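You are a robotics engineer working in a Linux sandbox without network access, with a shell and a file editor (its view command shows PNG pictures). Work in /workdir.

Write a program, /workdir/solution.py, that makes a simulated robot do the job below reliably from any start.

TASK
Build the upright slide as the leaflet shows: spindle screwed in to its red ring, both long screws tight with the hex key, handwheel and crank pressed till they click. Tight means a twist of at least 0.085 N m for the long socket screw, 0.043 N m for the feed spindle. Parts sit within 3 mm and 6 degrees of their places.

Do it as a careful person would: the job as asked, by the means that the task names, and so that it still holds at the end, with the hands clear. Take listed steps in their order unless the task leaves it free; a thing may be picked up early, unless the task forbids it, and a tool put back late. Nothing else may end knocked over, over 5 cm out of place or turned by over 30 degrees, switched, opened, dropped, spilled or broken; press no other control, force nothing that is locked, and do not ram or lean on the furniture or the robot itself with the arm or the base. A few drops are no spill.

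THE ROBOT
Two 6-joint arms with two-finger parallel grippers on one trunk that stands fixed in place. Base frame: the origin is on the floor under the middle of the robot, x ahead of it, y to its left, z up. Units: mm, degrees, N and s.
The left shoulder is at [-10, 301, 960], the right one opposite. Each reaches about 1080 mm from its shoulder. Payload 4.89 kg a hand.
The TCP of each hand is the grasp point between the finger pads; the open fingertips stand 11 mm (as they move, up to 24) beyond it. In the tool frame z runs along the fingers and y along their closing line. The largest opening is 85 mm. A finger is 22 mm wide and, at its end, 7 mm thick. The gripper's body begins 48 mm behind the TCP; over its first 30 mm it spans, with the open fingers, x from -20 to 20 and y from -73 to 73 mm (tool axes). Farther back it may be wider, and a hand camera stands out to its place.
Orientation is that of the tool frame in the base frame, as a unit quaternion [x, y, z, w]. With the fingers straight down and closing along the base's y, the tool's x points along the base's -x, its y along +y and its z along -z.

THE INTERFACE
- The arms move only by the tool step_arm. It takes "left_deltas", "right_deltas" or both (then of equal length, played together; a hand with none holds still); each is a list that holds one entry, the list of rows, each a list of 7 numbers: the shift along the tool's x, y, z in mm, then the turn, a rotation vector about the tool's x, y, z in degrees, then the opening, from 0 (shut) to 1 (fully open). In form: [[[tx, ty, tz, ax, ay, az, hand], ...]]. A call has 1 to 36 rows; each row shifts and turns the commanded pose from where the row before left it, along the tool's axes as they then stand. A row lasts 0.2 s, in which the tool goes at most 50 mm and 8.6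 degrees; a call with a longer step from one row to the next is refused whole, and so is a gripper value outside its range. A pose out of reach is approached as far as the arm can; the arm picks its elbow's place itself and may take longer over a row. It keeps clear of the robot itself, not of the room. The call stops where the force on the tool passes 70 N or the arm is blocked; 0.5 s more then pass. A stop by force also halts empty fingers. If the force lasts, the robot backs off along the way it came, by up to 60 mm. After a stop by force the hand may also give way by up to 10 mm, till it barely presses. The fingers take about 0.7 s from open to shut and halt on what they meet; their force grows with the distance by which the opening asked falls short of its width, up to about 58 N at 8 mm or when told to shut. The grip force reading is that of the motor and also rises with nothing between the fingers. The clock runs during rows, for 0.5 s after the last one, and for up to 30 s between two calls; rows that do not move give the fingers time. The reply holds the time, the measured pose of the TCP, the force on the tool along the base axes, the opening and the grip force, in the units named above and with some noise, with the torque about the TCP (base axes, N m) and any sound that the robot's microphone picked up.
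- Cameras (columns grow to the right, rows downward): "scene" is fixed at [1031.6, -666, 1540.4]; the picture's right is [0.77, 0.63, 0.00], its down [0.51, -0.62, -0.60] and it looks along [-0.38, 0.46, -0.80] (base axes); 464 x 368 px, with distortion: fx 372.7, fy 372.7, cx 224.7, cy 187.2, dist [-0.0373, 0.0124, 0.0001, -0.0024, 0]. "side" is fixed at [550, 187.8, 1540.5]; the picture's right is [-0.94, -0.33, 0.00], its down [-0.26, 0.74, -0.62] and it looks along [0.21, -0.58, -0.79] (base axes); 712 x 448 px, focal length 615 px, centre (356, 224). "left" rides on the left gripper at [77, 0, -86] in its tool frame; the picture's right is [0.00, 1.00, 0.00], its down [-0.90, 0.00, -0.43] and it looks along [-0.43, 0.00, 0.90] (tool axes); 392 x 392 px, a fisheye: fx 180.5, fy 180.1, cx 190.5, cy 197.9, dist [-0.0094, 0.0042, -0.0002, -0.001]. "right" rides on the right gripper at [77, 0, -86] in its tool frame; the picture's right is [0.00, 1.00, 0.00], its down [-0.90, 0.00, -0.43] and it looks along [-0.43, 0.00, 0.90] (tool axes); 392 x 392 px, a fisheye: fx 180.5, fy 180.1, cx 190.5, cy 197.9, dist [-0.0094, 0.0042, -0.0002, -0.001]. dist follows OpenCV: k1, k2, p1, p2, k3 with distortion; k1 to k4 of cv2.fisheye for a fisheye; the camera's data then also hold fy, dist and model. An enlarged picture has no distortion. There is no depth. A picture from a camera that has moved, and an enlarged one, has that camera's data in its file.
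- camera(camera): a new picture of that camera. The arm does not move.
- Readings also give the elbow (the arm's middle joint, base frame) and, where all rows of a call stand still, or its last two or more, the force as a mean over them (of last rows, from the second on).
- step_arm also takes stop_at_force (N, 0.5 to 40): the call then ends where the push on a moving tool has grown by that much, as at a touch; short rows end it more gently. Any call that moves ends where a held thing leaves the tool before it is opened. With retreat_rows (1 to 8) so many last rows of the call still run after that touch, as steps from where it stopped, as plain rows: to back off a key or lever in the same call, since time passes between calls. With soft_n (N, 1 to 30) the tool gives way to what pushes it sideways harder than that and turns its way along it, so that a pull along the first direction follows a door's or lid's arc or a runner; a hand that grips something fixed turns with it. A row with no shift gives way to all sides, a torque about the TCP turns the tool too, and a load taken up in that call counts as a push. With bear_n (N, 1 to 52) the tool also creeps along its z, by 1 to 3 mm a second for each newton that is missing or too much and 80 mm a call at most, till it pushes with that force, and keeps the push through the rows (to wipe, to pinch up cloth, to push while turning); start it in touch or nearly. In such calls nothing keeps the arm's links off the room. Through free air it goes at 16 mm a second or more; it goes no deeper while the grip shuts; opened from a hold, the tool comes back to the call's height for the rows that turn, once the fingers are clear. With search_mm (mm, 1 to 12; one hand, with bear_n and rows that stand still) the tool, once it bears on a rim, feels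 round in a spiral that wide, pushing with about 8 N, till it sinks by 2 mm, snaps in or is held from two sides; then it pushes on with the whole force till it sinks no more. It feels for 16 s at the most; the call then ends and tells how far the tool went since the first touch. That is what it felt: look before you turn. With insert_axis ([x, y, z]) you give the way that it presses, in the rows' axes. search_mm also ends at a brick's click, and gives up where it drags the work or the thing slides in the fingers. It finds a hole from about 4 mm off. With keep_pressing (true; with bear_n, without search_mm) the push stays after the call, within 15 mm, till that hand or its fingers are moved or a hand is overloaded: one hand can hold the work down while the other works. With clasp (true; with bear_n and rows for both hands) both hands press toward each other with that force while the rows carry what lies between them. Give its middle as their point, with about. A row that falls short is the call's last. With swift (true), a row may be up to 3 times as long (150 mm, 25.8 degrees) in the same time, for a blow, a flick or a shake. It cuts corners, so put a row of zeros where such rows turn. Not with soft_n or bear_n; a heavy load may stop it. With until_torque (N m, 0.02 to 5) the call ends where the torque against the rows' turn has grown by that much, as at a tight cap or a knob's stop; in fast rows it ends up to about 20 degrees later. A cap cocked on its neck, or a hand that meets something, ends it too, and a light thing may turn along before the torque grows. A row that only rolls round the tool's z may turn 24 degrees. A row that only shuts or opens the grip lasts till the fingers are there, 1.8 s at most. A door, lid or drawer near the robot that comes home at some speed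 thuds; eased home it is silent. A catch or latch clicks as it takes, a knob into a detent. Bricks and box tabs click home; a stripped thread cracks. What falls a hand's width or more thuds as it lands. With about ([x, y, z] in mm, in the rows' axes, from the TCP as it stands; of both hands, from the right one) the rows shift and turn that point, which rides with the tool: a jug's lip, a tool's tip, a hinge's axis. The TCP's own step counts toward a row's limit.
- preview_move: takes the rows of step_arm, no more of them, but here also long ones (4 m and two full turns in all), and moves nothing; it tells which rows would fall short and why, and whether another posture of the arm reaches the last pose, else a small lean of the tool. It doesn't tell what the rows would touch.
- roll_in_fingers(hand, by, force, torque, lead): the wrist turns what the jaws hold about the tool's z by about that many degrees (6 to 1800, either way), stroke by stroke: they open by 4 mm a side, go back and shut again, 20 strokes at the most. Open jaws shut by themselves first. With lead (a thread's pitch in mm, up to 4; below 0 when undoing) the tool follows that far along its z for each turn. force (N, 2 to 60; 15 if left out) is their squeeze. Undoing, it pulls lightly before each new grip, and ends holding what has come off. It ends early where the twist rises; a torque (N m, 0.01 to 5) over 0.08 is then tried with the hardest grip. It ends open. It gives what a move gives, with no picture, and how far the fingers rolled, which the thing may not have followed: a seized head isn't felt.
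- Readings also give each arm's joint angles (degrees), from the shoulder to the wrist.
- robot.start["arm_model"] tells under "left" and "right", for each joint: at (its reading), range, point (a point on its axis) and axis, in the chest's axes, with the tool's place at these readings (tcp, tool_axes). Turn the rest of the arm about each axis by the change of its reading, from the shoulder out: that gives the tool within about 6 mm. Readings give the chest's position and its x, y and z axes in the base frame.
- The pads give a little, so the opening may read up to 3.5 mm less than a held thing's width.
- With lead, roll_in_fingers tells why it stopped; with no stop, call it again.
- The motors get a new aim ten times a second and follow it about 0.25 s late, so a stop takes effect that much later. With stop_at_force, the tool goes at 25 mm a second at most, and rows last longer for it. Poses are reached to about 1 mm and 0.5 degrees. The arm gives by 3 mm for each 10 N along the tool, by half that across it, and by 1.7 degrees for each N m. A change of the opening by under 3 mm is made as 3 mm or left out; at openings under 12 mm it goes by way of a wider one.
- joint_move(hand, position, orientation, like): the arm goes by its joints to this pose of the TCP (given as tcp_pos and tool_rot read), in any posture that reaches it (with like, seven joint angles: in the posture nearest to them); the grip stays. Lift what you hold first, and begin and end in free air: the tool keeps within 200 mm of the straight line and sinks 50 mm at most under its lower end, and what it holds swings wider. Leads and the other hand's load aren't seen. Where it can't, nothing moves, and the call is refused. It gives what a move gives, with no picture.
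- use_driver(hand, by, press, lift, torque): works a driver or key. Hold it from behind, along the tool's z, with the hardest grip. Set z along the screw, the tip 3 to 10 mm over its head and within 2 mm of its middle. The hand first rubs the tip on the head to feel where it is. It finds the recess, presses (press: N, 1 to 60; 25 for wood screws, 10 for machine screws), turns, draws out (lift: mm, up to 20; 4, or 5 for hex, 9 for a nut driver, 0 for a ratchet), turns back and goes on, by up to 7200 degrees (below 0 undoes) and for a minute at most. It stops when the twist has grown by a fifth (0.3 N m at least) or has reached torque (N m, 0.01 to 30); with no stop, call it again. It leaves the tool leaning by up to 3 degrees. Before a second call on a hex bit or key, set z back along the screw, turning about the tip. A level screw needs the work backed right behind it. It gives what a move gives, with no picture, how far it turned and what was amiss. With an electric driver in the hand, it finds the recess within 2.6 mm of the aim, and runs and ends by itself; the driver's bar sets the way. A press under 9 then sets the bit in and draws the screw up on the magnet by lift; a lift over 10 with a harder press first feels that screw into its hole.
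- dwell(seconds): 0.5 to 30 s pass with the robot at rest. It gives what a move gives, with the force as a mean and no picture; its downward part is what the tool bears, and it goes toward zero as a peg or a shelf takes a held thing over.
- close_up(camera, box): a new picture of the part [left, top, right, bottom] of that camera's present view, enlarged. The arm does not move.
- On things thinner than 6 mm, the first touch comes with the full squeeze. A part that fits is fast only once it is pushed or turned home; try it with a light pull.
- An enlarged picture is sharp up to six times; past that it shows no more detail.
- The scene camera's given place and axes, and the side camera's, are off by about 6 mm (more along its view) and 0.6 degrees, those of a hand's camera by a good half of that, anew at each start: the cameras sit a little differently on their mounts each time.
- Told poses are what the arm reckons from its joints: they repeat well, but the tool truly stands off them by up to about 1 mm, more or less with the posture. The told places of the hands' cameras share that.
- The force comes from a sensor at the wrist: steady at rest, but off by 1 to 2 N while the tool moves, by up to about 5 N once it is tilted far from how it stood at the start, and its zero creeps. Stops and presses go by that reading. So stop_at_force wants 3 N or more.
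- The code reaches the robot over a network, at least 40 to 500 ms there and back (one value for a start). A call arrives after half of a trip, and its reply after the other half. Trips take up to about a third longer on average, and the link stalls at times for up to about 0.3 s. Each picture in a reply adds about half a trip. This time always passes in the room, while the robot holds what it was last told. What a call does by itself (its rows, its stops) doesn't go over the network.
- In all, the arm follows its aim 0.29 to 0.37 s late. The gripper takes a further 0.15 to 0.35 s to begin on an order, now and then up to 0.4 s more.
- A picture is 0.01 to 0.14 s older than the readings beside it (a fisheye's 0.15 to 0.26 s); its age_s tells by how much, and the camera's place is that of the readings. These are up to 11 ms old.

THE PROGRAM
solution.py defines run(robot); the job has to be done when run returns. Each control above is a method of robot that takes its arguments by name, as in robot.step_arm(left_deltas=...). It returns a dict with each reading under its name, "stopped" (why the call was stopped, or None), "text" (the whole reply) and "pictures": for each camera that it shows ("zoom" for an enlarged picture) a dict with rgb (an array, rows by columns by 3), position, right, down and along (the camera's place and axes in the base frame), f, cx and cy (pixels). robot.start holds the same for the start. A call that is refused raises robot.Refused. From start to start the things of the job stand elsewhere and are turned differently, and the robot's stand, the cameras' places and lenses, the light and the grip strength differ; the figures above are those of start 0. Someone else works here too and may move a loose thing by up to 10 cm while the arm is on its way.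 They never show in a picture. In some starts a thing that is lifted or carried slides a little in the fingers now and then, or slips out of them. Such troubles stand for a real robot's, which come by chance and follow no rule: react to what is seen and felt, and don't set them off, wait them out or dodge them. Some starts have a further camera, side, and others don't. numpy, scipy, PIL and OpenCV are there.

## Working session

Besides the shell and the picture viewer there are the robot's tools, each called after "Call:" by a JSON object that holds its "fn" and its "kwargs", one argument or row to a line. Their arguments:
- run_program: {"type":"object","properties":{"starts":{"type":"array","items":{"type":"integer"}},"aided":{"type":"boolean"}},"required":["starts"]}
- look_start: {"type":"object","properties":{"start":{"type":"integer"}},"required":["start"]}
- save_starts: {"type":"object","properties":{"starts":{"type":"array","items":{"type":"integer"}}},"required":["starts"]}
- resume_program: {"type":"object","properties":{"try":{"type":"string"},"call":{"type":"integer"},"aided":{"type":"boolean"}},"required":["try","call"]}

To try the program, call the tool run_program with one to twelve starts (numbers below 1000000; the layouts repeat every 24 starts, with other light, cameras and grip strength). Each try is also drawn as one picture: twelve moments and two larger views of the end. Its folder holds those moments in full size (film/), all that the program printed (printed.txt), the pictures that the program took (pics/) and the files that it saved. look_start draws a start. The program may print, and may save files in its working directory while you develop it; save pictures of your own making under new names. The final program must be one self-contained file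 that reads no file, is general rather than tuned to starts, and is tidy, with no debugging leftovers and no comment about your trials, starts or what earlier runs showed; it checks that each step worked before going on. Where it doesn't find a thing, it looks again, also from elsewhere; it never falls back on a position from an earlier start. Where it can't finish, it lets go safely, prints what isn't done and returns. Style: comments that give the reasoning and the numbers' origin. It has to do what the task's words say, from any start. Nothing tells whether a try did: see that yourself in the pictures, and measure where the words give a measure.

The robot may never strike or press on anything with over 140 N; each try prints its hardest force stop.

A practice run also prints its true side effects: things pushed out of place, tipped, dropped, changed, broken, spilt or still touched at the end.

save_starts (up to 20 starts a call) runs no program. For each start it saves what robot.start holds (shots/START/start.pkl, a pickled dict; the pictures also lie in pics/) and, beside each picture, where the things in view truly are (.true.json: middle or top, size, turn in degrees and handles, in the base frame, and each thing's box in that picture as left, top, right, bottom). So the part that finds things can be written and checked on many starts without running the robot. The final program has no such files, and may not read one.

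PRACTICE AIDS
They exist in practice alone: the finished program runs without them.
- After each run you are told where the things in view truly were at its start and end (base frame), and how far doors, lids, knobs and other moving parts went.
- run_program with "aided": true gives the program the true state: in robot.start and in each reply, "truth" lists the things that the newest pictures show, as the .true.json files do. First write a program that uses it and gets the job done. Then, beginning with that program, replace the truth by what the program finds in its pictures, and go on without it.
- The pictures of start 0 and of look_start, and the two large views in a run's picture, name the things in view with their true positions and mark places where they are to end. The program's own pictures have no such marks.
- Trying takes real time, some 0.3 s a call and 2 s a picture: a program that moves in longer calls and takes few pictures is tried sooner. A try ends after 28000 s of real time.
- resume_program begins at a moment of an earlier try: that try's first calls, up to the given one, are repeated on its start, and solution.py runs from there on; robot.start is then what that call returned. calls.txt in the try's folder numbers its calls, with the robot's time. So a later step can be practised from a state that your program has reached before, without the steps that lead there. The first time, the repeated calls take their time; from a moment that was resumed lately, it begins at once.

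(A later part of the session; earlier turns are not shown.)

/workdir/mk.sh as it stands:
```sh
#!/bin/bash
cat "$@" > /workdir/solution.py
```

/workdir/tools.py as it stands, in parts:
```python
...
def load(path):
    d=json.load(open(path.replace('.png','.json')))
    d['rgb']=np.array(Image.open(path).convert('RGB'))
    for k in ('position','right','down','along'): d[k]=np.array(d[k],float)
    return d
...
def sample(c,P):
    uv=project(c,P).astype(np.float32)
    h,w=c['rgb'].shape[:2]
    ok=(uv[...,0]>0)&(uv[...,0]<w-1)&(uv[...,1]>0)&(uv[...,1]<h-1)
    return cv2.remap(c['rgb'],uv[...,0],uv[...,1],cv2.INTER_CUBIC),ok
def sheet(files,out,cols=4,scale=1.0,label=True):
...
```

```bash
cd /workdir; cat > base.py <<'EOF'
import numpy as np, cv2, pickle
from scipy.spatial.transform import Rotation as Rot
def down(yaw=0.0, pitch=0.0):
    return Rot.from_euler('z',yaw,degrees=True).as_matrix() @ Rot.from_euler('y',180-pitch,degrees=True).as_matrix()
class Arm:
    def __init__(s, robot, hand):
        s.r=robot; s.h=hand; s.last=robot.start; s.grip=1.0; s.sync()
    def sync(s): s.p=s.pos(); s.R=s.rot()
    def pos(s): return np.array(s.last[s.h+'_tcp_pos'],float)
    def rot(s): return Rot.from_quat(s.last[s.h+'_tool_rot']).as_matrix()
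    def show(s,t=''):
        r=s.last;h=s.h; R=s.rot()
        print(t,r['time'],r[h+'_tcp_pos'],'z',np.round(np.degrees(R[:2,2]),2),'yaw',round(np.degrees(np.arctan2(-R[1,0],-R[0,0])),1),'F',r.get(h+'_mean force',r[h+'_ft_force']),'T',r[h+'_torque'],'w',r[h+'_gripper_width'],r[h+'_grasp_force'],(r['stopped'] or '')[:150],*[l for l in r['text'].split('\n') if not l.startswith(('left','right','time','chest','stopped'))])
    def rows(s,p0,R0,p1,R1,mm=45,deg=8):
        rv=Rot.from_matrix(R0.T@R1).as_rotvec()
        n=int(max(1,np.ceil(np.linalg.norm(p1-p0)/mm),np.ceil(np.degrees(np.linalg.norm(rv))/deg)))
        out=[];R=R0
        for i in range(n):
            out.append([*map(float,R.T@(p1-p0)/n),*map(float,np.degrees(rv/n)),float(s.grip)])
            R=R@Rot.from_rotvec(rv/n).as_matrix()
        return out
    def step(s,rows,**kw):
        s.last=s.r.step_arm(**{s.h+'_deltas':[rows]},**kw); return s.last
    def goto(s,p,R=None,mm=45,deg=8,rest=0,**kw):
        R=s.R if R is None else R; p=np.array(p,float); p0=s.p
        rows=s.rows(s.p,s.R,p,R,mm,deg)+[[0,0,0,0,0,0,s.grip]]*rest
        for i in range(0,len(rows),36):
            s.step(rows[i:i+36],**kw)
            if s.last['stopped']:
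                d=(p-p0)/max(1e-9,np.linalg.norm(p-p0)); s.p=p0+d*((s.pos()-p0)@d)
                if np.linalg.norm(s.p-s.pos())>2 or np.abs(s.rot()-s.R).max()>0.02: s.sync()
                return s.last
        s.p,s.R=p,R
        return s.last
    def by(s,dx,dy,dz,**kw): return s.goto(s.p+[dx,dy,dz],**kw)
    def open(s,w,n=1):
        s.grip=w/85; return s.step([[0,0,0,0,0,0,s.grip]]*n)
    def wait(s,n=2): return s.step([[0,0,0,0,0,0,s.grip]]*n)
    def cam(s):
        R=s.rot(); z=np.array([-0.4285,0,0.9035]); x=np.array([0,1.,0]); y=np.cross(z,x)
        return dict(position=s.pos()+R@CAM,right=R@x,down=R@y,along=R@z,f=180.5,fy=180.1,cx=190.5,cy=197.9,model='fisheye',dist=[-0.0094,0.0042,-0.0002,-0.001])
    def zoom(s,P,px=66):
        u,v=project(s.cam(),P)
        u=int(round(np.clip(u-px/2,0,392-px))); v=int(round(np.clip(v-px/2,0,392-px)))
        return s.r.close_up(camera=s.h,box=[u,v,u+px,v+px])['pictures']['zoom']
def project(c,P):
    P=np.asarray(P,float)-c['position']
    x,y,z=P@c['right'],P@c['down'],P@c['along']
    m=c.get('model')
    if m=='fisheye':
        r=np.hypot(x,y)+1e-9; t=np.arctan2(r,z); k=c['dist']
        td=t*(1+k[0]*t**2+k[1]*t**4+k[2]*t**6+k[3]*t**8)
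        a,b=td*x/r,td*y/r
    else:
        z=np.where(z>1e-6,z,1e-6)
        a,b=x/z,y/z
        if m=='radial':
            k1,k2,p1,p2,k3=c['dist']; r2=a*a+b*b; s=1+k1*r2+k2*r2**2+k3*r2**3
            a,b=a*s+2*p1*a*b+p2*(r2+2*a*a), b*s+p1*(r2+2*b*b)+2*p2*a*b
    return np.stack([c['f']*a+c['cx'],c.get('fy',c['f'])*b+c['cy']],-1)
def fzoom(robot,cam,P,px=80):
    c=robot.start['pictures'].get(cam) or robot.camera(camera=cam)['pictures'][cam]
    u,v=project(c,P); h,w=c['rgb'].shape[:2]; py=px*h/w
    u=int(np.clip(u-px/2,0,w-px)); v=int(np.clip(v-py/2,0,h-py))
    return robot.close_up(camera=cam,box=[u,v,int(u+px),int(v+py)])['pictures']['zoom']
CAM=np.array([77,0,-86.]); CAMZ=np.array([-0.43,0,0.903])
def aim(a,target,dist,yaw=0,pitch=-25.4,px=65):
    R=down(yaw,pitch)
    a.goto(np.array(target,float)-R@(CAM+dist*CAMZ),R,rest=1)
    return a.zoom(target,px)
EOF
cat > t1.py <<'EOF'
def run(robot):
    a=Arm(robot,'right'); T=np.array([652,-508,752.]); data=[]
    def shot(p,R):
        a.goto(p,R,rest=2); z=a.zoom(T,66); data.append((a.last,z))
    for yaw in (-150,-100,-50,0,50,100,140):
        shot(T+[0,0,45],down(yaw))
        shot(T+[0,0,160],down(yaw))
        shot(T+[0,0,70]-down(yaw)@[77,0,0],down(yaw))
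    for yaw in (90,0,-90):
        for d in ([0,70,0],[0,-70,0]):
            shot(T+[0,0,90]-down(yaw)@(np.array([30,0,0])+d),down(yaw))
        for pitch in (-30,30):
            R=down(yaw,pitch); shot(T-R@[0,0,90],R)
    pickle.dump(data,open('cal0.pkl','wb'))
EOF
./mk.sh base.py t1.py
```

```text
(no output)
```

Call:
{"fn": "run_program", "kwargs": {
  "starts": [0]
}}

```text
start 0: the program ran to its end; ended at 74 s after 66 calls; force stops 0; side effects: none; picture: runs/008_start0/film.png
truly, at the start (base frame, mm): slide foot middle [836.0, -300.0, 751.0], turned 58.0 degrees; guide column middle [685.0, -190.0, 794.0], turned -90.0 degrees; red buffer ring middle [665.0, -272.0, 744.0], turned 32.0 degrees; guide column middle [730.0, -190.0, 794.0], turned -90.0 degrees; red buffer ring middle [836.0, -531.0, 744.0], turned -68.0 degrees; slide table middle [633.0, -77.0, 761.0], turned -90.0 degrees; thrust ring middle [671.0, -317.0, 743.0], turned 68.0 degrees; head plate middle [703.0, -364.0, 748.0], turned -175.0 degrees; graduated collar middle [652.0, -508.0, 746.0], turned -6.0 degrees; long socket screw middle [684.0, -122.0, 806.0], turned -90.0 degrees; long socket screw middle [720.0, -122.0, 806.0], turned -90.0 degrees; feed spindle middle [775.0, -190.0, 786.0], turned -90.0 degrees; slide handwheel middle [710.0, -440.0, 748.0], turned 87.0 degrees; crank handle middle [613.0, -183.0, 746.0], turned 57.0 degrees; stepped shaft middle [680.0, -10.0, 774.0], turned -90.0 degrees; short shaft middle [715.0, -10.0, 767.0], turned -90.0 degrees
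truly, at the end (base frame, mm): slide foot middle [836.0, -300.0, 751.0], turned 58.0 degrees; guide column middle [685.0, -190.0, 794.0], turned -90.0 degrees; red buffer ring middle [665.0, -272.0, 744.0], turned 32.0 degrees; guide column middle [730.0, -190.0, 794.0], turned -90.0 degrees; red buffer ring middle [836.0, -531.0, 744.0], turned -68.0 degrees; slide table middle [633.0, -77.0, 761.0], turned -90.0 degrees; thrust ring middle [671.0, -317.0, 743.0], turned 68.0 degrees; head plate middle [703.0, -364.0, 748.0], turned -175.0 degrees; graduated collar middle [652.0, -508.0, 746.0], turned -6.0 degrees; long socket screw middle [684.0, -122.0, 806.0], turned -90.0 degrees; long socket screw middle [720.0, -122.0, 806.0], turned -90.0 degrees; feed spindle middle [775.0, -190.0, 786.0], turned -90.0 degrees; slide handwheel middle [710.0, -440.0, 748.0], turned 87.0 degrees; crank handle middle [613.0, -183.0, 746.0], turned 57.0 degrees; stepped shaft middle [680.0, -10.0, 774.0], turned -90.0 degrees; short shaft middle [715.0, -10.0, 767.0], turned -90.0 degrees
```

```bash
cd /workdir; ls runs/008*; ls
```

```text
cal0.pkl
calls.txt
film
film.png
pics
printed.txt
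solution.py
base.py
mk.sh
pics
runs
shots
solution.py
start0
t1.py
tmp
tools.py
```

```bash
cd /workdir; python3 -c "
from tools import *
d=pickle.load(open('runs/008_start0/cal0.pkl','rb'))
sheet([z['rgb'] for r,z in d],'tmp/a.png',11,0.4)
from scipy.spatial.transform import Rotation as Rot
for r,z in d[:8]:
    R=Rot.from_quat(r['right_tool_rot']).as_matrix()
    print(np.round(R.T@(z['position']-r['right_tcp_pos']),2),np.round(R.T@z['along'],4),np.round(R.T@z['right'],4),z['f'],z['cx'],z['cy'],r['right_joint angles'])
"
```

```text
[ 76.22   0.19 -85.58] [-4.304e-01 -6.000e-04  9.027e-01] [-3.0000e-04  1.0001e+00  5.0000e-04] 1031.6 198.9 98.7 [-21.3, 30.5, 0.0, 106.5, 137.2, 90.1, 128.7]
[ 7.637e+01  7.000e-02 -8.575e+01] [-4.305e-01 -7.000e-04  9.026e-01] [-2.e-04  1.e+00  7.e-04] 1020.9 192.7 345.0 [-21.4, 20.4, 0.0, 101.0, 121.5, 89.9, 128.6]
[ 76.52   0.26 -85.27] [-4.328e-01  8.000e-04  9.015e-01] [ 1.e-04  1.e+00 -8.e-04] 832.1 193.0 613.7 [-28.0, 22.0, 0.0, 115.8, 137.8, 89.8, 122.0]
[ 76.25  -0.19 -85.7 ] [-4.287e-01  5.000e-04  9.034e-01] [ 3.e-04  1.e+00 -4.e-04] 1031.6 198.9 98.7 [-21.4, 30.5, 0.0, 106.6, 137.2, 89.9, 78.4]
[ 76.02  -0.36 -85.6 ] [-4.290e-01  7.000e-04  9.033e-01] [ 1.e-04  1.e+00 -7.e-04] 1020.9 198.9 345.0 [-21.4, 20.4, 0.0, 101.1, 121.6, 89.9, 78.4]
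[ 76.42   0.12 -85.39] [-4.317e-01 -6.000e-04  9.020e-01] [-5.e-04  1.e+00  5.e-04] 994.8 192.8 419.1 [-24.1, 23.1, 0.0, 103.0, 126.0, 89.9, 75.5]
[ 76.76  -0.26 -85.46] [-4.307e-01 -9.000e-04  9.025e-01] [4.0000e-04 1.0001e+00 1.2000e-03] 1031.6 198.9 98.7 [-21.3, 30.7, 0.0, 106.3, 136.9, 90.0, 28.4]
[ 76.6   -0.53 -85.36] [-0.4309 -0.001   0.9023] [-4.000e-04  9.999e-01  1.000e-03] 1020.9 198.9 345.0 [-21.3, 20.6, 0.0, 100.8, 121.3, 90.0, 28.4]
```

View /workdir/tmp/a.png

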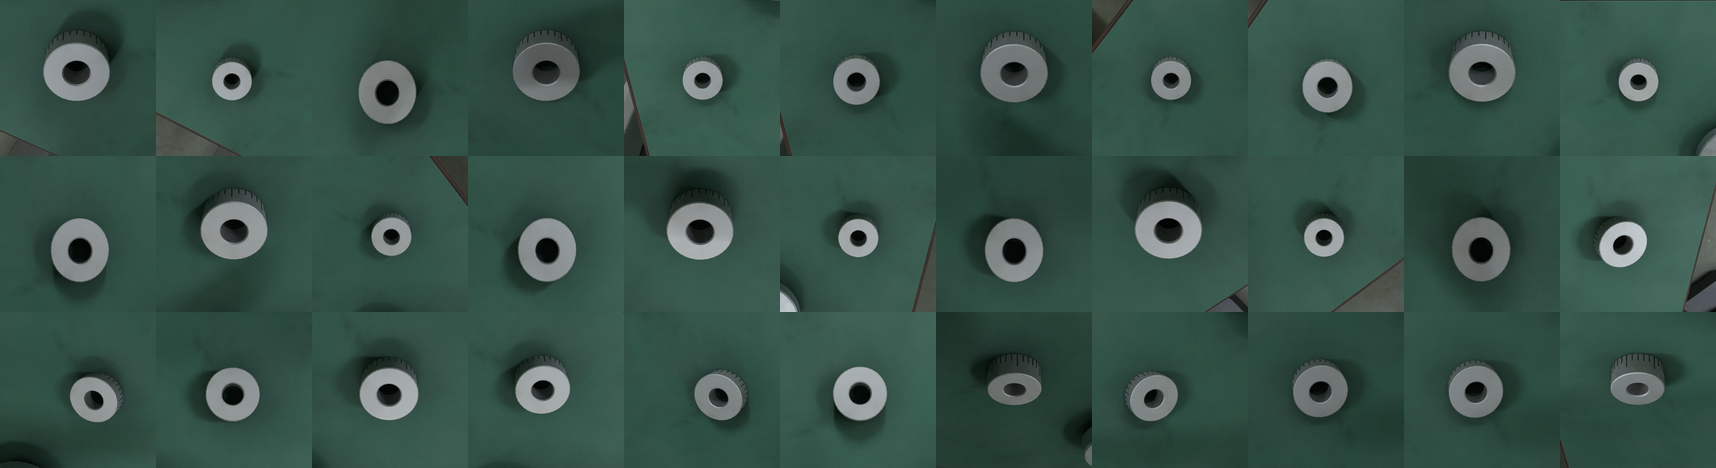

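```bash
cd /workdir; cat >> tools.py <<'EOF'
from scipy.spatial.transform import Rotation as Rot
from scipy.optimize import least_squares
from scipy import ndimage as ndi
def plane(c,ctr,half,s=8,ex=(1,0,0),ey=(0,1,0)):
    hx,hy=(half,half) if np.isscalar(half) else half
    X,Y=np.meshgrid(np.arange(-hx*s,hx*s+1)/s,np.arange(-hy*s,hy*s+1)/s)
    P=np.array(ctr,float)+X[...,None]*np.array(ex,float)+Y[...,None]*np.array(ey,float)
    return sample(c,P)[0]
def grid(im,s,step=5):
    im=im.copy(); h,w=im.shape[:2]; cy,cx=h//2,w//2
    for k in range(-100,101):
        x=int(round(cx+k*step*s)); y=int(round(cy+k*step*s))
        L=14 if k%2==0 else 7
        if 0<=x<w:
            im[:L,x]=(255,255,0); im[-L:,x]=(255,255,0)
            if k%2==0: cv2.putText(im,str(k*step),(x+2,24),0,0.35,(255,255,0))
        if 0<=y<h:
            im[y,:L]=(255,255,0); im[y,-L:]=(255,255,0)
            if k%2==0: cv2.putText(im,str(k*step),(16,y+4),0,0.35,(255,255,0))
    return im
EOF
cat > an1.py <<'EOF'
from tools import *
d=pickle.load(open('runs/008_start0/cal0.pkl','rb'))
T=np.array([652,-508,752.]); obs=[]
def ringfit(im,s,r,c,rng):
    g=cv2.GaussianBlur(im[...,0].astype(np.float32),(0,0),1)
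    th=np.linspace(0,2*np.pi,90,endpoint=False); dr=np.arange(-rng,rng+.01,0.05)
    for it in range(3):
        X=c[0]+np.cos(th)[:,None]*(r+dr)*s; Y=c[1]+np.sin(th)[:,None]*(r+dr)*s
        pr=ndi.map_coordinates(g,[Y,X],order=1); gr=np.gradient(pr,axis=1)*(1 if r<8 else -1)
        rr=r+dr[gr.argmax(1)]
        f=least_squares(lambda x:x[0]*np.cos(th)+x[1]*np.sin(th)+x[2]-rr,[0,0,r],loss='cauchy',f_scale=0.05)
        c=c+f.x[:2]*s; r=f.x[2]
    return c,r
for r,z in d:
    s=10; im=plane(z,T,22,s)
    red=cv2.GaussianBlur(im[...,0].astype(np.float32),(0,0),1)
    k=np.zeros((281,281),np.float32); cv2.circle(k,(140,140),140,-1,-1); cv2.circle(k,(140,140),126,1,-1); cv2.circle(k,(140,140),56,-1,-1);cv2.circle(k,(140,140),42,0,-1)
    m=cv2.matchTemplate(red,k,cv2.TM_CCOEFF_NORMED); y,x=np.unravel_index(m.argmax(),m.shape)
    c=np.array([x+140.,y+140.]); c1,r1=ringfit(im,s,12.6,c,1.0); c2,r2=ringfit(im,s,5.6,c,1.0)
    P=T+np.array([*((c1+c2)/2-220)/s,0]); obs.append(P)
    print(np.round((c1-220)/s,2),round(r1,2),np.round((c2-220)/s,2),round(r2,2))
pickle.dump(obs,open('tmp/obs.pkl','wb'))
def res(x,mode,idx):
    out=[]
    for i in idx:
        (r,z),P=d[i],obs[i]
        Rc=np.stack([z['right'],z['down'],z['along']],1); pc=z['position']
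        v=Rc.T@(P-pc); v/=np.linalg.norm(v)
        if mode:
            R=Rot.from_quat(r['right_tool_rot']).as_matrix(); zz=np.array([-0.43,0,0.9028]); xx=np.array([0,1.,0])
            Rc=R@np.stack([xx,np.cross(zz,xx),zz],1); pc=r['right_tcp_pos']+R@[76.5,0,-85.5]
        p=pc+Rc@x[:3]; w=Rc@Rot.from_rotvec(x[3:6],degrees=True).as_matrix()@v
        e=x[6:9]-p; out.append(e-w*(e@w))
    return np.ravel(out)
for mode in (0,1):
  for idx in (range(len(d)),range(21)):
    f=least_squares(res,[0]*6+list(T),args=(mode,idx)); print(mode,np.round(f.x,2),np.sqrt((f.fun**2).sum()/len(idx)))
    if len(idx)>21: print(np.round(np.linalg.norm(f.fun.reshape(-1,3),axis=1),2))
EOF
python3 an1.py
```

```text
[0.09 0.92] 12.24 [-0.19  0.9 ] 5.26
[-1.55  0.02] 12.5 [-1.73  0.03] 5.32
[-3.41 -1.35] 12.41 [-3.45 -1.36] 4.97
[-0.31  0.95] 12.28 [-0.29  0.96] 4.96
[-0.69 -0.75] 12.55 [-0.65 -0.79] 5.08
[-0.83 -1.51] 12.48 [-0.75 -1.61] 5.04
[-0.78  0.65] 12.25 [-0.79  0.66] 4.95
[ 0.18 -0.71] 12.54 [ 0.22 -0.75] 5.07
[ 1.25 -1.47] 12.44 [ 1.29 -1.6 ] 5.03
[-1.06 -0.03] 12.25 [-1.08 -0.07] 4.96
[0.76 0.44] 12.53 [0.79 0.35] 5.07
[ 3.12 -0.1 ] 12.41 [ 3.16 -0.12] 4.98
[-0.68 -0.44] 12.19 [-0.65 -0.21] 5.24
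[0.2  1.18] 12.52 [0.24 1.42] 5.34
[1.99 2.75] 12.26 [2.15 2.6 ] 4.98
[-0.06 -0.1 ] 11.99 [-0.1  -0.02] 5.32
[-0.52  1.54] 12.36 [-0.59  1.64] 5.37
[-0.74  3.85] 12.41 [-0.87  4.1 ] 5.22
[0.26 0.01] 12.0 [0.26 0.12] 5.32
[-1.18  1.16] 12.35 [-1.15  1.31] 5.36
[-2.51  2.7 ] 12.41 [-2.5   2.74] 4.97
[2.27 2.18] 12.25 [2.23 2.27] 5.4
[-2.94  1.96] 12.33 [-2.91  1.84] 5.01
[-0.23  1.71] 12.32 [-0.1   1.55] 4.98
[-0.04  1.6 ] 12.16 [-0.07  1.7 ] 5.35
[ 0.23 -0.11] 12.21 [0.25 0.02] 5.35
[1.23 2.92] 12.38 [1.25 2.92] 5.0
[0.82 0.07] 12.24 [ 1.   -0.08] 4.99
[-1.13  0.05] 12.44 [-0.66  0.13] 5.42
[-3.49 -0.86] 12.43 [-3.5  -0.91] 5.03
[-1.71 -0.11] 12.45 [-1.69 -0.15] 5.03
[-1.81 -0.52] 12.37 [-1.74 -0.57] 5.0
[-0.75  1.54] 12.45 [-0.75  1.71] 4.97
0 [ 5.9000e-01 -1.1400e+00 -6.3300e+00 -6.0000e-02 -1.1000e-01  2.0000e-02
  6.5162e+02 -5.0757e+02  7.5013e+02] 0.24653094999554565
[0.05 0.2  0.33 0.27 0.04 0.26 0.17 0.22 0.38 0.19 0.09 0.24 0.08 0.23
 0.15 0.1  0.1  0.17 0.14 0.07 0.36 0.4  0.12 0.1  0.56 0.16 0.02 0.13
 0.14 0.29 0.5  0.23 0.39]
0 [ 5.5000e-01 -1.5100e+00 -5.7100e+00 -7.0000e-02 -1.0000e-01  3.0000e-02
  6.5165e+02 -5.0764e+02  7.4937e+02] 0.18974552940262626
1 [ 7.7000e-01 -1.2900e+00 -6.8200e+00 -9.0000e-02 -1.5000e-01 -6.0000e-02
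  6.5197e+02 -5.0718e+02  7.5046e+02] 0.2368139679873748
[0.14 0.03 0.18 0.21 0.15 0.22 0.14 0.19 0.55 0.25 0.14 0.21 0.12 0.34
 0.23 0.1  0.08 0.06 0.12 0.44 0.17 0.44 0.45 0.13 0.32 0.1  0.04 0.18
 0.22 0.22 0.27 0.08 0.15]
1 [ 7.5000e-01 -8.8000e-01 -7.7600e+00 -9.0000e-02 -1.5000e-01  1.0000e-02
  6.5199e+02 -5.0721e+02  7.5147e+02] 0.22057464552013498
```

```bash
cd /workdir; cat > t1.py <<'EOF'
def run(robot):
    a=Arm(robot,'right'); b=Arm(robot,'left')
    Rb=down(-45,65); C=np.array([600,-30,980.]); b.goto(C-Rb@CAM,Rb,rest=2); b.show('left')
    V=C+230*(Rb@CAMZ); print(V)
    def pick(p,yaw,w):
        a.goto([p[0],p[1],960],down(yaw)); a.open(w); a.goto([p[0],p[1],p[2]+15]); a.goto(p,mm=10,rest=2); a.show('at')
        a.open(0); a.wait(); a.show('gripped'); a.by(0,0,50,mm=15,rest=2); a.show('lifted'); a.goto([p[0],p[1],1000],rest=2)
    def back(p,yaw,w):
        a.goto([p[0],p[1],1010],down(yaw)); a.goto(np.array(p)+[0,0,60]); a.goto(p,stop_at_force=8); a.show('back'); a.open(w); a.goto([p[0],p[1],1000])
    # spindle
    p=[775,-190,840]; pick(p,0,30)
    a.zoom(a.p-[0,0,30],110)
    a.goto(V+[0,0,54],down(-45),rest=2); a.show('view'); b.zoom(V,76); b.zoom(V+[0,0,100],200)
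    for i in range(2):
        a.last=robot.dwell(seconds=1); a.show('dwell'); z=a.zoom(a.p); print(np.round(a.rot().T@(z['position']-a.pos()),2),np.round(a.rot().T@z['along'],4))
    back(p,0,30)
    p=[776,-122,856]; pick(p,90,40)
    a.zoom(a.p-[0,0,50],110)
    a.goto(V+[0,0,60],down(45),rest=2); a.show('view'); b.zoom(V,100); b.zoom(V+[0,0,100],200); b.zoom(V+[0,0,-40],66)
    for i in range(2):
        a.last=robot.dwell(seconds=1); a.show('dwell'); z=a.zoom(a.p); print(np.round(a.rot().T@(z['position']-a.pos()),2),np.round(a.rot().T@z['along'],4))
    back(p,90,40)
    for p,yaw,w in (([703,-364,763],5,50),([710,-440,760],0,75),([633,-77,775],90,60),([665,-272,763],0,45)):
        pick(p,yaw,w); a.zoom(a.p-[0,0,15],130)
        a.goto(V+[0,0,15],down(45),rest=2); b.zoom(V,76)
        a.goto(V+[0,0,120],down(45),rest=2); b.zoom(V+[0,0,105],76)
        a.goto(V+[0,0,60],down(135),rest=2); b.zoom(V+[0,0,45],76)
        back(p,yaw,w)
    a.goto(V+[0,0,-50],down(-45),rest=2); a.open(85); b.zoom(V+[0,0,30],240)
    a.goto(V+[0,0,-50],down(45),rest=2); b.zoom(V+[0,0,30],240)
    a.open(15);  a.goto(V+[0,0,-50],down(-45),rest=2); b.zoom(V+[0,0,30],240)
EOF
./mk.sh base.py t1.py
```

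```text
(no output)
```

Call:
{"fn": "run_program", "kwargs": {
  "starts": [0]
}}

```text
start 0: the program ran to its end; ended at 208 s after 132 calls; force stops 4, the hardest at 99 N; side effects: none; picture: runs/009_start0/film.png
truly, at the start (base frame, mm): slide foot middle [836.0, -300.0, 751.0], turned 58.0 degrees; guide column middle [685.0, -190.0, 794.0], turned -90.0 degrees; red buffer ring middle [665.0, -272.0, 744.0], turned 32.0 degrees; guide column middle [730.0, -190.0, 794.0], turned -90.0 degrees; red buffer ring middle [836.0, -531.0, 744.0], turned -68.0 degrees; slide table middle [633.0, -77.0, 761.0], turned -90.0 degrees; thrust ring middle [671.0, -317.0, 743.0], turned 68.0 degrees; head plate middle [703.0, -364.0, 748.0], turned -175.0 degrees; graduated collar middle [652.0, -508.0, 746.0], turned -6.0 degrees; long socket screw middle [684.0, -122.0, 806.0], turned -90.0 degrees; long socket screw middle [720.0, -122.0, 806.0], turned -90.0 degrees; feed spindle middle [775.0, -190.0, 786.0], turned -90.0 degrees; slide handwheel middle [710.0, -440.0, 748.0], turned 87.0 degrees; crank handle middle [613.0, -183.0, 746.0], turned 57.0 degrees; stepped shaft middle [680.0, -10.0, 774.0], turned -90.0 degrees; short shaft middle [715.0, -10.0, 767.0], turned -90.0 degrees
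truly, at the end (base frame, mm): slide foot middle [836.0, -300.0, 751.0], turned 58.0 degrees; guide column middle [685.0, -190.0, 794.0], turned -90.0 degrees; red buffer ring middle [665.0, -272.0, 744.0], turned 33.0 degrees; guide column middle [730.0, -190.0, 794.0], turned -90.0 degrees; red buffer ring middle [836.0, -531.0, 744.0], turned -68.0 degrees; slide table middle [633.0, -77.0, 761.0], turned -90.0 degrees; thrust ring middle [671.0, -317.0, 743.0], turned 68.0 degrees; head plate middle [704.0, -364.0, 748.0], turned -175.0 degrees; graduated collar middle [652.0, -508.0, 746.0], turned -6.0 degrees; long socket screw middle [684.0, -122.0, 806.0], turned -90.0 degrees; long socket screw middle [720.0, -122.0, 806.0], turned -90.0 degrees; feed spindle middle [775.0, -190.0, 786.0], turned -90.0 degrees; slide handwheel middle [710.0, -440.0, 748.0], turned 87.0 degrees; crank handle middle [613.0, -183.0, 746.0], turned 57.0 degrees; blue hex key middle [777.0, -122.0, 797.0], turned -90.0 degrees; stepped shaft middle [680.0, -10.0, 774.0], turned -90.0 degrees
, 857.1] z [-0.24  0.08] yaw 89.7 F [0.2, -0.2, 0.8] T [0.02, 0.03, 0.01] w 15.9 57.8 
at 69.7 [702.2, -363.6, 764.2] z [-0.11 -0.  ] yaw 4.9 F [0.22, 0.48, 0.11] T [-0.07, 0.02, 0.0] w 49.6 0.1 
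gripped 73.0 [702.1, -363.6, 764.3] z [-0.11 -0.  ] yaw 4.9 F [0.0, -0.08, 0.01] T [-0.01, 0.07, 0.0] w 31.9 56.1 
lifted 74.9 [702.5, -364.2, 814.2] z [-0.11 -0.  ] yaw 4.9 F [0.39, -0.23, -1.09] T [0.04, 0.08, -0.03] w 31.9 56.5 
back 94.0 [702.6, -363.7, 764.4] z [-0.01  0.11] yaw 5.2 F [0.6, 0.2, -0.2] T [-0.04, 0.08, 0.01] w 31.9 56.9 
at 102.9 [709.5, -439.5, 760.8] z [0.   0.23] yaw -0.2 F [0.77, -0.29, -0.18] T [0.02, 0.13, 0.01] w 75.1 0.1 
gripped 106.2 [709.6, -439.6, 760.9] z [0.   0.11] yaw -0.2 F [0.52, 0.08, 0.25] T [-0.03, 0.08, 0.02] w 53.9 57.6 
lifted 108.1 [709.0, -439.7, 810.7] z [0.   0.11] yaw -0.2 F [-0.04, 0.22, -2.81] T [-0.07, -0.02, -0.01] w 53.9 57.0 
back 127.2 [709.5, -440.0, 760.9] z [-0.12  0.23] yaw 0.2 F [0.0, 0.2, 0.4] T [-0.06, 0.04, 0.0] w 53.9 57.3 
at 138.7 [650.7, -106.1, 895.7] z [1.32 9.88] yaw 85.1 F [-0.5, -1.9, -1.9] T [0.08, -0.03, 0.02] w 60.0 0.0 stopped in row 9 (right hand): the force on the tool passed its limit at 78 N (the readings are from after the stop) (hand on the other arm); the comm stops so far: 3, the hardest at 99 N
gripped 141.5 [649.6, -107.8, 895.9] z [1.56 9.46] yaw 84.9 F [-4.81, -4.65, -0.65] T [0.23, -0.23, 0.08] w 0.0 46.8  stops so far: 3, the hardest at 99 N
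lifted 143.4 [650.9, -108.6, 944.5] z [1.22 8.84] yaw 84.7 F [1.53, -8.28, -6.0] T [0.04, 0.03, 0.01] w 0.0 47.0  stops so far: 3, the hardest at 99 N
back 157.4 [641.0, -80.4, 952.1] z [ 0.81 -0.32] yaw 90.0 F [2.2, -0.2, 2.0] T [0.04, 0.05, 0.0] w 0.0 0.1 stopped in row 1 (right hand): the force on the tool changed by as much as was asked (hand on the other arm); the commanded pose now lies on the row's stops so far: 4, the hardest at 99 N
at 167.9 [663.3, -272.4, 763.8] z [ 0.23 -0.23] yaw -0.2 F [0.9, 0.66, 0.49] T [-0.12, 0.12, 0.02] w 44.7 0.1  stops so far: 4, the hardest at 99 N
gripped 170.5 [663.3, -272.4, 763.8] z [ 0.23 -0.23] yaw -0.2 F [0.88, 0.85, 0.58] T [-0.12, 0.12, 0.02] w 23.2 57.6  stops so far: 4, the hardest at 99 N
lifted 172.4 [663.3, -272.5, 814.1] z [ 0.23 -0.23] yaw -0.2 F [0.48, 0.28, -0.14] T [-0.05, 0.1, -0.01] w 23.2 57.3  stops so far: 4, the hardest at 99 N
back 191.5 [663.5, -271.9, 764.1] z [ 0.23 -0.23] yaw -0.2 F [0.2, 0.3, 0.5] T [-0.05, 0.04, 0.01] w 23.2 58.1  stops so far: 4, the hardest at 99 N
```

```bash
cd /workdir; R=$(ls -d runs/* | tail -1); cat $R/printed.txt | cut -c1-220; python3 -c "
from tools import *
fs=sorted(glob.glob('$R/pics/*zoom.png'))
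sheet([np.array(Image.open(f))[::-1,::-1] for f in fs],'tmp/a.png',6,0.8); print([f[-12:-9] for f in fs])"
```

```text
left 3.1 [678.1, -108.4, 1013.4] z [ 36.61 -36.73] yaw -44.9 F [1.77, -0.97, 2.85] T [0.21, 0.33, -0.09] w 85.3 0.1 
[ 762.654366   -192.654366    981.86025336]
at 11.9 [775.0, -190.2, 840.0] z [-0.23  0.  ] yaw -0.0 F [0.18, -0.34, -0.1] T [0.04, 0.01, 0.02] w 29.9 0.2 
gripped 14.6 [774.8, -190.2, 840.9] z [-0.11  0.11] yaw 0.0 F [0.3, 0.47, 2.31] T [-0.04, 0.03, 0.0] w 8.1 57.2 
lifted 16.5 [774.6, -190.0, 889.9] z [-0.11  0.  ] yaw -0.0 F [0.51, -0.03, -0.85] T [-0.02, 0.09, -0.02] w 8.1 58.2 
view 20.6 [762.6, -192.6, 1036.2] z [0. 0.] yaw -44.8 F [0.39, 0.04, -0.83] T [-0.01, 0.03, -0.03] w 8.1 57.7 
dwell 22.4 [762.6, -192.6, 1036.1] z [0. 0.] yaw -44.8 F [0.46, -0.09, -0.91] T [-0.02, 0.07, -0.02] w 8.1 57.4 
[ 77.01  -0.47 -85.4 ] [-0.4313 -0.0012  0.9023]
dwell 24.1 [762.6, -192.6, 1036.1] z [0. 0.] yaw -44.8 F [0.46, -0.11, -0.9] T [0.0, 0.07, -0.03] w 8.1 58.2 
[ 77.01  -0.47 -85.4 ] [-0.4313 -0.0012  0.9023]
back 30.6 [774.9, -189.6, 840.8] z [-0.11  0.11] yaw -0.2 F [0.1, -0.3, 0.7] T [0.01, 0.05, 0.01] w 8.1 57.6 
at 40.5 [775.8, -121.6, 856.9] z [-0.24  0.08] yaw 89.8 F [1.1, 0.34, 0.25] T [-0.07, 0.16, 0.01] w 40.3 0.0 
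gripped 43.1 [775.7, -121.6, 857.0] z [-0.24  0.08] yaw 89.8 F [0.94, 0.37, 0.45] T [-0.07, 0.18, 0.02] w 15.9 58.0 
lifted 45.0 [775.5, -121.6, 907.1] z [-0.24  0.08] yaw 89.8 F [0.45, 0.11, -1.06] T [-0.05, 0.07, -0.02] w 15.9 57.6 
view 49.2 [762.7, -192.7, 1042.6] z [-0.26  0.02] yaw 45.0 F [0.47, 0.13, -0.23] T [-0.08, 0.09, 0.02] w 15.9 57.3 
dwell 51.1 [762.7, -192.7, 1042.6] z [-0.26  0.02] yaw 45.0 F [0.61, 0.24, -0.19] T [-0.08, 0.07, 0.01] w 15.9 58.1 
[ 7.711e+01 -3.000e-02 -8.548e+01] [-4.295e-01 -5.000e-04  9.030e-01]
dwell 52.8 [762.7, -192.7, 1042.6] z [-0.26  0.02] yaw 45.0 F [0.64, 0.24, -0.21] T [-0.05, 0.08, 0.02] w 15.9 58.0 
[ 7.711e+01 -3.000e-02 -8.548e+01] [-4.295e-01 -4.000e-04  9.030e-01]
back 59.2 [775.3, -122.0, 857.1] z [-0.24  0.08] yaw 89.7 F [0.2, -0.2, 0.8] T [0.02, 0.03, 0.01] w 15.9 57.8 
at 69.7 [702.2, -363.6, 764.2] z [-0.11 -0.  ] yaw 4.9 F [0.22, 0.48, 0.11] T [-0.07, 0.02, 0.0] w 49.6 0.1 
gripped 73.0 [702.1, -363.6, 764.3] z [-0.11 -0.  ] yaw 4.9 F [0.0, -0.08, 0.01] T [-0.01, 0.07, 0.0] w 31.9 56.1 
lifted 74.9 [702.5, -364.2, 814.2] z [-0.11 -0.  ] yaw 4.9 F [0.39, -0.23, -1.09] T [0.04, 0.08, -0.03] w 31.9 56.5 
back 94.0 [702.6, -363.7, 764.4] z [-0.01  0.11] yaw 5.2 F [0.6, 0.2, -0.2] T [-0.04, 0.08, 0.01] w 31.9 56.9 
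at 102.9 [709.5, -439.5, 760.8] z [0.   0.23] yaw -0.2 F [0.77, -0.29, -0.18] T [0.02, 0.13, 0.01] w 75.1 0.1 
gripped 106.2 [709.6, -439.6, 760.9] z [0.   0.11] yaw -0.2 F [0.52, 0.08, 0.25] T [-0.03, 0.08, 0.02] w 53.9 57.6 
lifted 108.1 [709.0, -439.7, 810.7] z [0.   0.11] yaw -0.2 F [-0.04, 0.22, -2.81] T [-0.07, -0.02, -0.01] w 53.9 57.0 
back 127.2 [709.5, -440.0, 760.9] z [-0.12  0.23] yaw 0.2 F [0.0, 0.2, 0.4] T [-0.06, 0.04, 0.0] w 53.9 57.3 
at 138.7 [650.7, -106.1, 895.7] z [1.32 9.88] yaw 85.1 F [-0.5, -1.9, -1.9] T [0.08, -0.03, 0.02] w 60.0 0.0 stopped in row 9 (right hand): the force on the tool passed its limit at 78 N (the readings are from after the 
gripped 141.5 [649.6, -107.8, 895.9] z [1.56 9.46] yaw 84.9 F [-4.81, -4.65, -0.65] T [0.23, -0.23, 0.08] w 0.0 46.8  stops so far: 3, the hardest at 99 N
lifted 143.4 [650.9, -108.6, 944.5] z [1.22 8.84] yaw 84.7 F [1.53, -8.28, -6.0] T [0.04, 0.03, 0.01] w 0.0 47.0  stops so far: 3, the hardest at 99 N
back 157.4 [641.0, -80.4, 952.1] z [ 0.81 -0.32] yaw 90.0 F [2.2, -0.2, 2.0] T [0.04, 0.05, 0.0] w 0.0 0.1 stopped in row 1 (right hand): the force on the tool changed by as much as was asked (hand on the other arm); the
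at 167.9 [663.3, -272.4, 763.8] z [ 0.23 -0.23] yaw -0.2 F [0.9, 0.66, 0.49] T [-0.12, 0.12, 0.02] w 44.7 0.1  stops so far: 4, the hardest at 99 N
gripped 170.5 [663.3, -272.4, 763.8] z [ 0.23 -0.23] yaw -0.2 F [0.88, 0.85, 0.58] T [-0.12, 0.12, 0.02] w 23.2 57.6  stops so far: 4, the hardest at 99 N
lifted 172.4 [663.3, -272.5, 814.1] z [ 0.23 -0.23] yaw -0.2 F [0.48, 0.28, -0.14] T [-0.05, 0.1, -0.01] w 23.2 57.3  stops so far: 4, the hardest at 99 N
back 191.5 [663.5, -271.9, 764.1] z [ 0.23 -0.23] yaw -0.2 F [0.2, 0.3, 0.5] T [-0.05, 0.04, 0.01] w 23.2 58.1  stops so far: 4, the hardest at 99 N
['013', '015', '016', '018', '021', '038', '041', '042', '043', '045', '047', '066', '068', '070', '073', '091', '093', '095', '098', '115', '117', '119', '122', '138', '140', '142', '145', '154', '156', '160']
```

View /workdir/tmp/a.png

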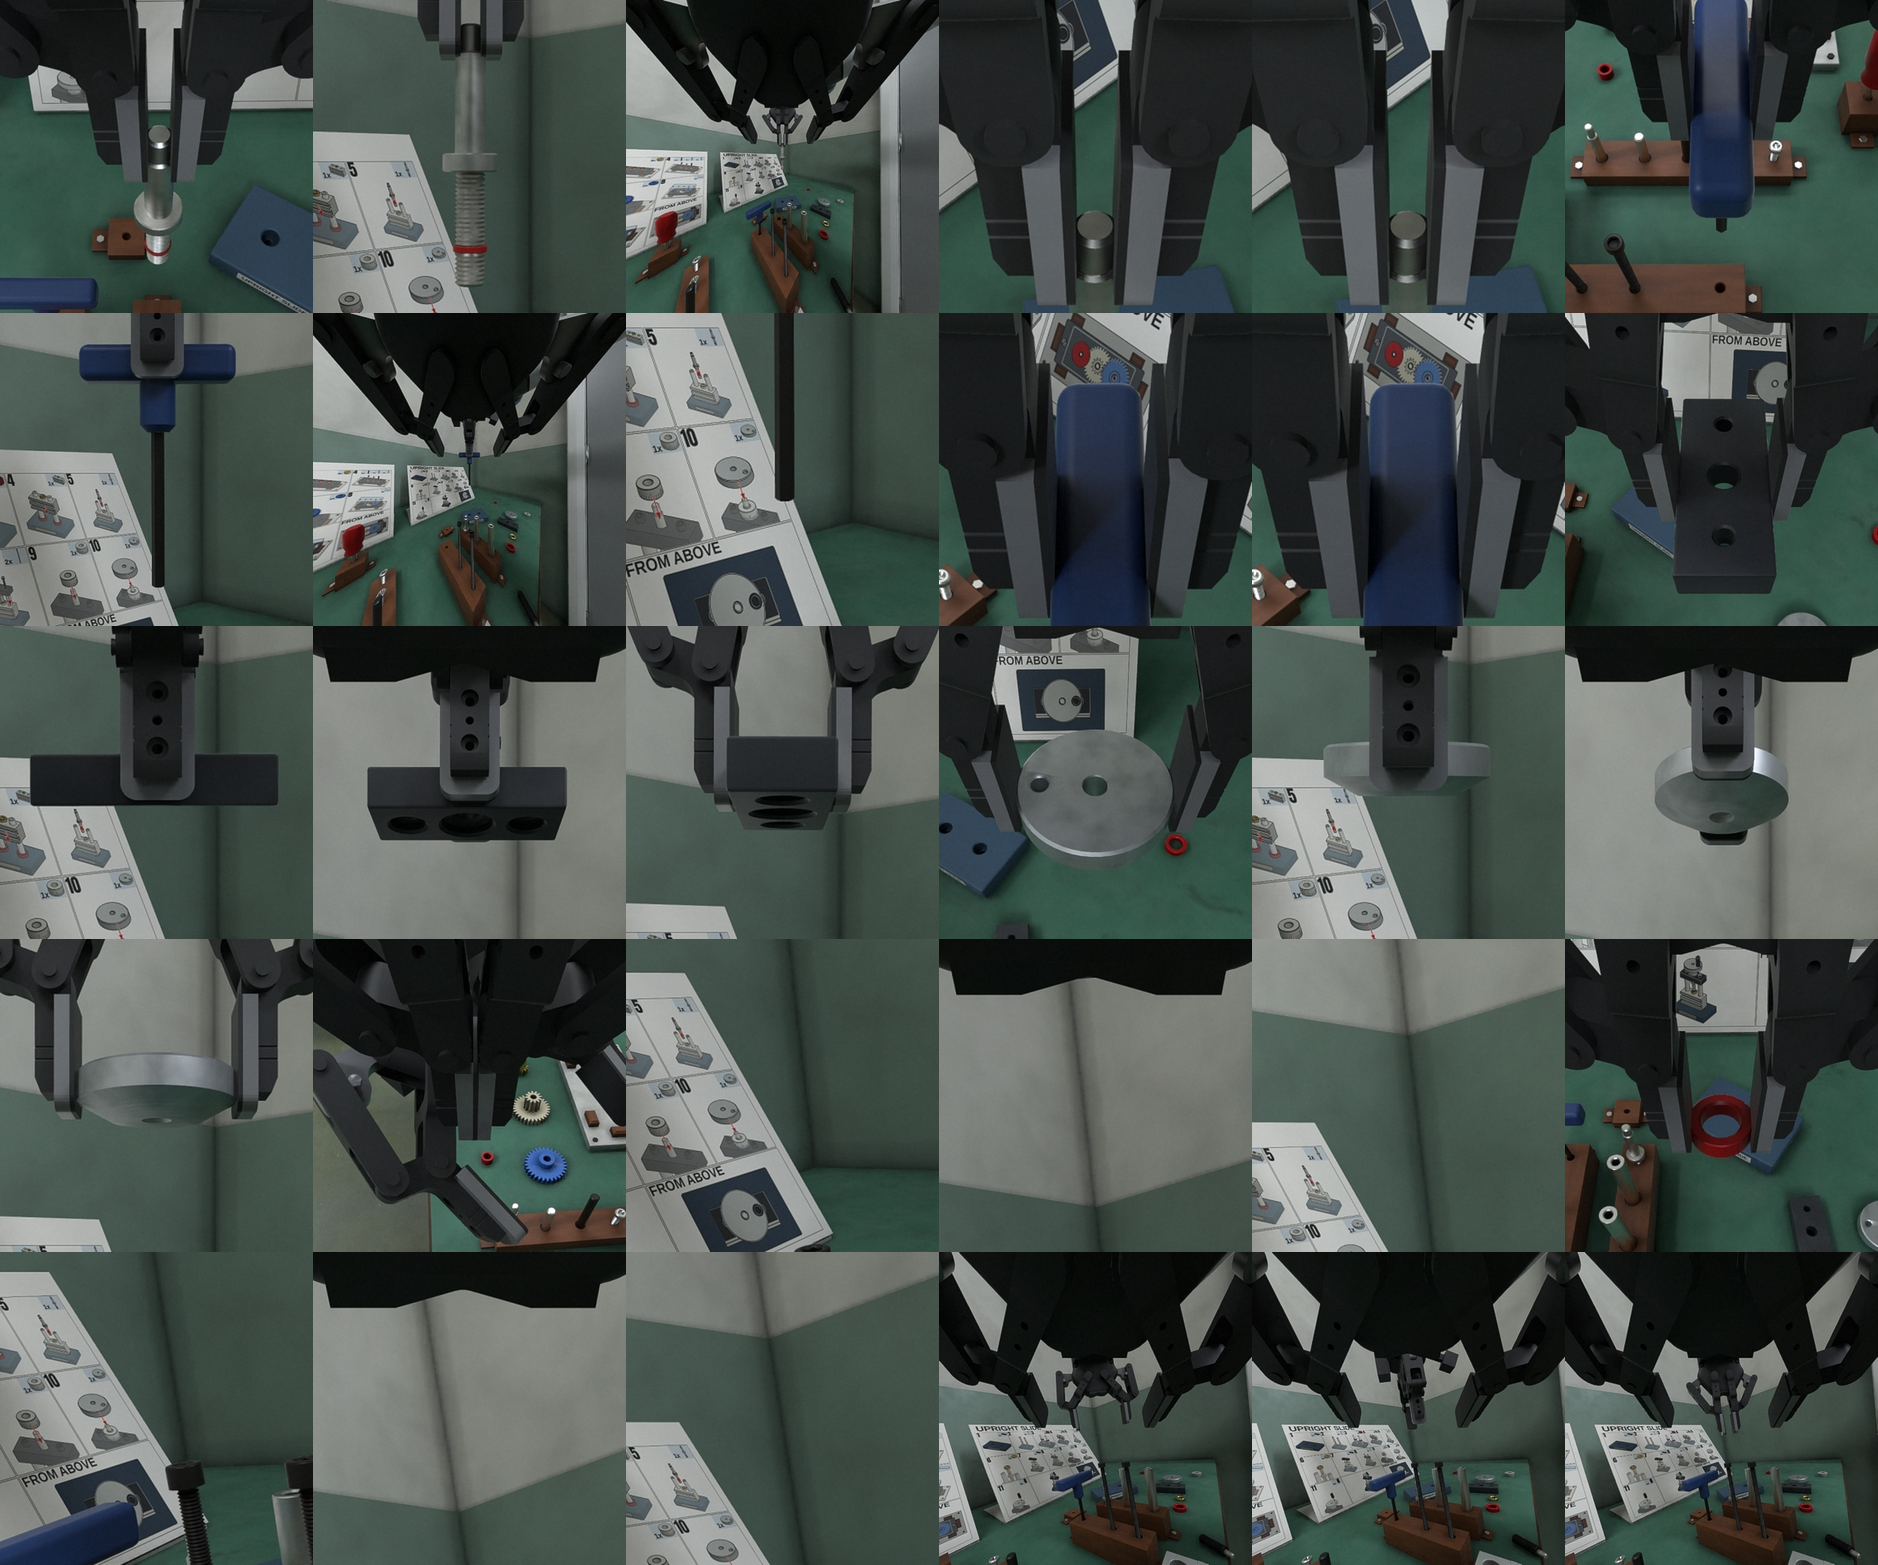

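```bash
cd /workdir; python3 -c "
from tools import *
np.set_printoptions(suppress=True,linewidth=200)
d=pickle.load(open('runs/008_start0/cal0.pkl','rb'))
zz=np.array([-0.43,0,0.9028]); xx=np.array([0,1.,0]); N=np.stack([xx,np.cross(zz,xx),zz],1)
A=[]
for r,z in d:
    R=Rot.from_quat(r['right_tool_rot']).as_matrix(); Rc=np.stack([z['right'],z['down'],z['along']],1)
    dr=Rot.from_matrix(Rc@N.T@R.T).as_rotvec(degrees=True); dp=z['position']-r['right_tcp_pos']-R@[76.6,0,-85.5]
    A.append([*dp,*dr]); 
A=np.array(A); print(np.round(A[:21],2)); print(A.std(0)); print(np.round(np.corrcoef(A.T),2))
P='runs/009_start0/pics/'
V=np.array([762.65,-192.65,981.9]); ex=np.array([-1,-1,0])/2**.5
ims=[]
for n,c,h in (('015',V,(20,50)),('041',V,(40,62)),('068',V,(42,20)),('093',V,(42,20)),('098',V+[0,0,45],(42,30))):
    ims.append(grid(plane(load(P+n+'_zoom.png'),c,h,7,ex,(0,0,-1)),7))
W=np.zeros((900,1500,3),np.uint8); x=0
for i in ims[:2]: W[:i.shape[0],x:x+i.shape[1]]=i; x+=i.shape[1]
y=0
for i in ims[2:4]: W[y:y+i.shape[0],x:x+i.shape[1]]=i; y+=i.shape[0]
i=np.array(Image.open(P+'070_zoom.png'))[::-1,::-1][130:330]; i=np.clip(i*2.5,0,255).astype(np.uint8); i=cv2.resize(i,None,fx=1.6,fy=1.6); W[y:y+i.shape[0],x:x+i.shape[1]]=i
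Image.fromarray(W).save('tmp/a.png')
"
```

```text
[[-0.24 -0.35  0.08  0.01  0.03 -0.02]
 [-0.16 -0.18  0.25  0.02  0.05 -0.01]
 [ 0.06 -0.27 -0.23 -0.13  0.13  0.01]
 [-0.25 -0.31  0.2   0.07 -0.04  0.02]
 [-0.45 -0.51  0.1   0.06 -0.05  0.01]
 [ 0.09 -0.19 -0.12 -0.1   0.04 -0.03]
 [-0.31 -0.04 -0.04 -0.08  0.02  0.02]
 [-0.41 -0.34 -0.14 -0.08  0.01 -0.02]
 [-0.52  0.01  0.05 -0.05  0.03  0.08]
 [-0.57 -0.2   0.25 -0.07 -0.05 -0.02]
 [-0.57 -0.1  -0.15 -0.05 -0.06 -0.05]
 [-0.57 -0.3   0.05 -0.05 -0.02 -0.06]
 [-0.88 -0.46  0.06 -0.04 -0.07 -0.01]
 [-0.4  -0.6  -0.2   0.05 -0.06  0.08]
 [-0.6  -0.6  -0.2   0.04 -0.01  0.07]
 [-0.09 -0.72  0.02  0.06  0.11  0.02]
 [-0.09 -0.62 -0.28  0.03  0.08 -0.01]
 [-0.63 -0.54 -0.06  0.03 -0.07 -0.02]
 [-0.09 -0.45 -0.14 -0.04  0.12  0.02]
 [ 0.04 -0.29 -0.29 -0.09  0.02  0.1 ]
 [ 0.04 -0.29 -0.09 -0.08  0.02  0.09]]
[0.24900275 0.26981966 0.16352781 0.05914363 0.05442484 0.0450004 ]
[[ 1.   -0.01 -0.15 -0.03  0.66  0.16]
 [-0.01  1.    0.08 -0.55  0.15 -0.38]
 [-0.15  0.08  1.    0.15 -0.23 -0.16]
 [-0.03 -0.55  0.15  1.   -0.17  0.05]
 [ 0.66  0.15 -0.23 -0.17  1.   -0.07]
 [ 0.16 -0.38 -0.16  0.05 -0.07  1.  ]]
```

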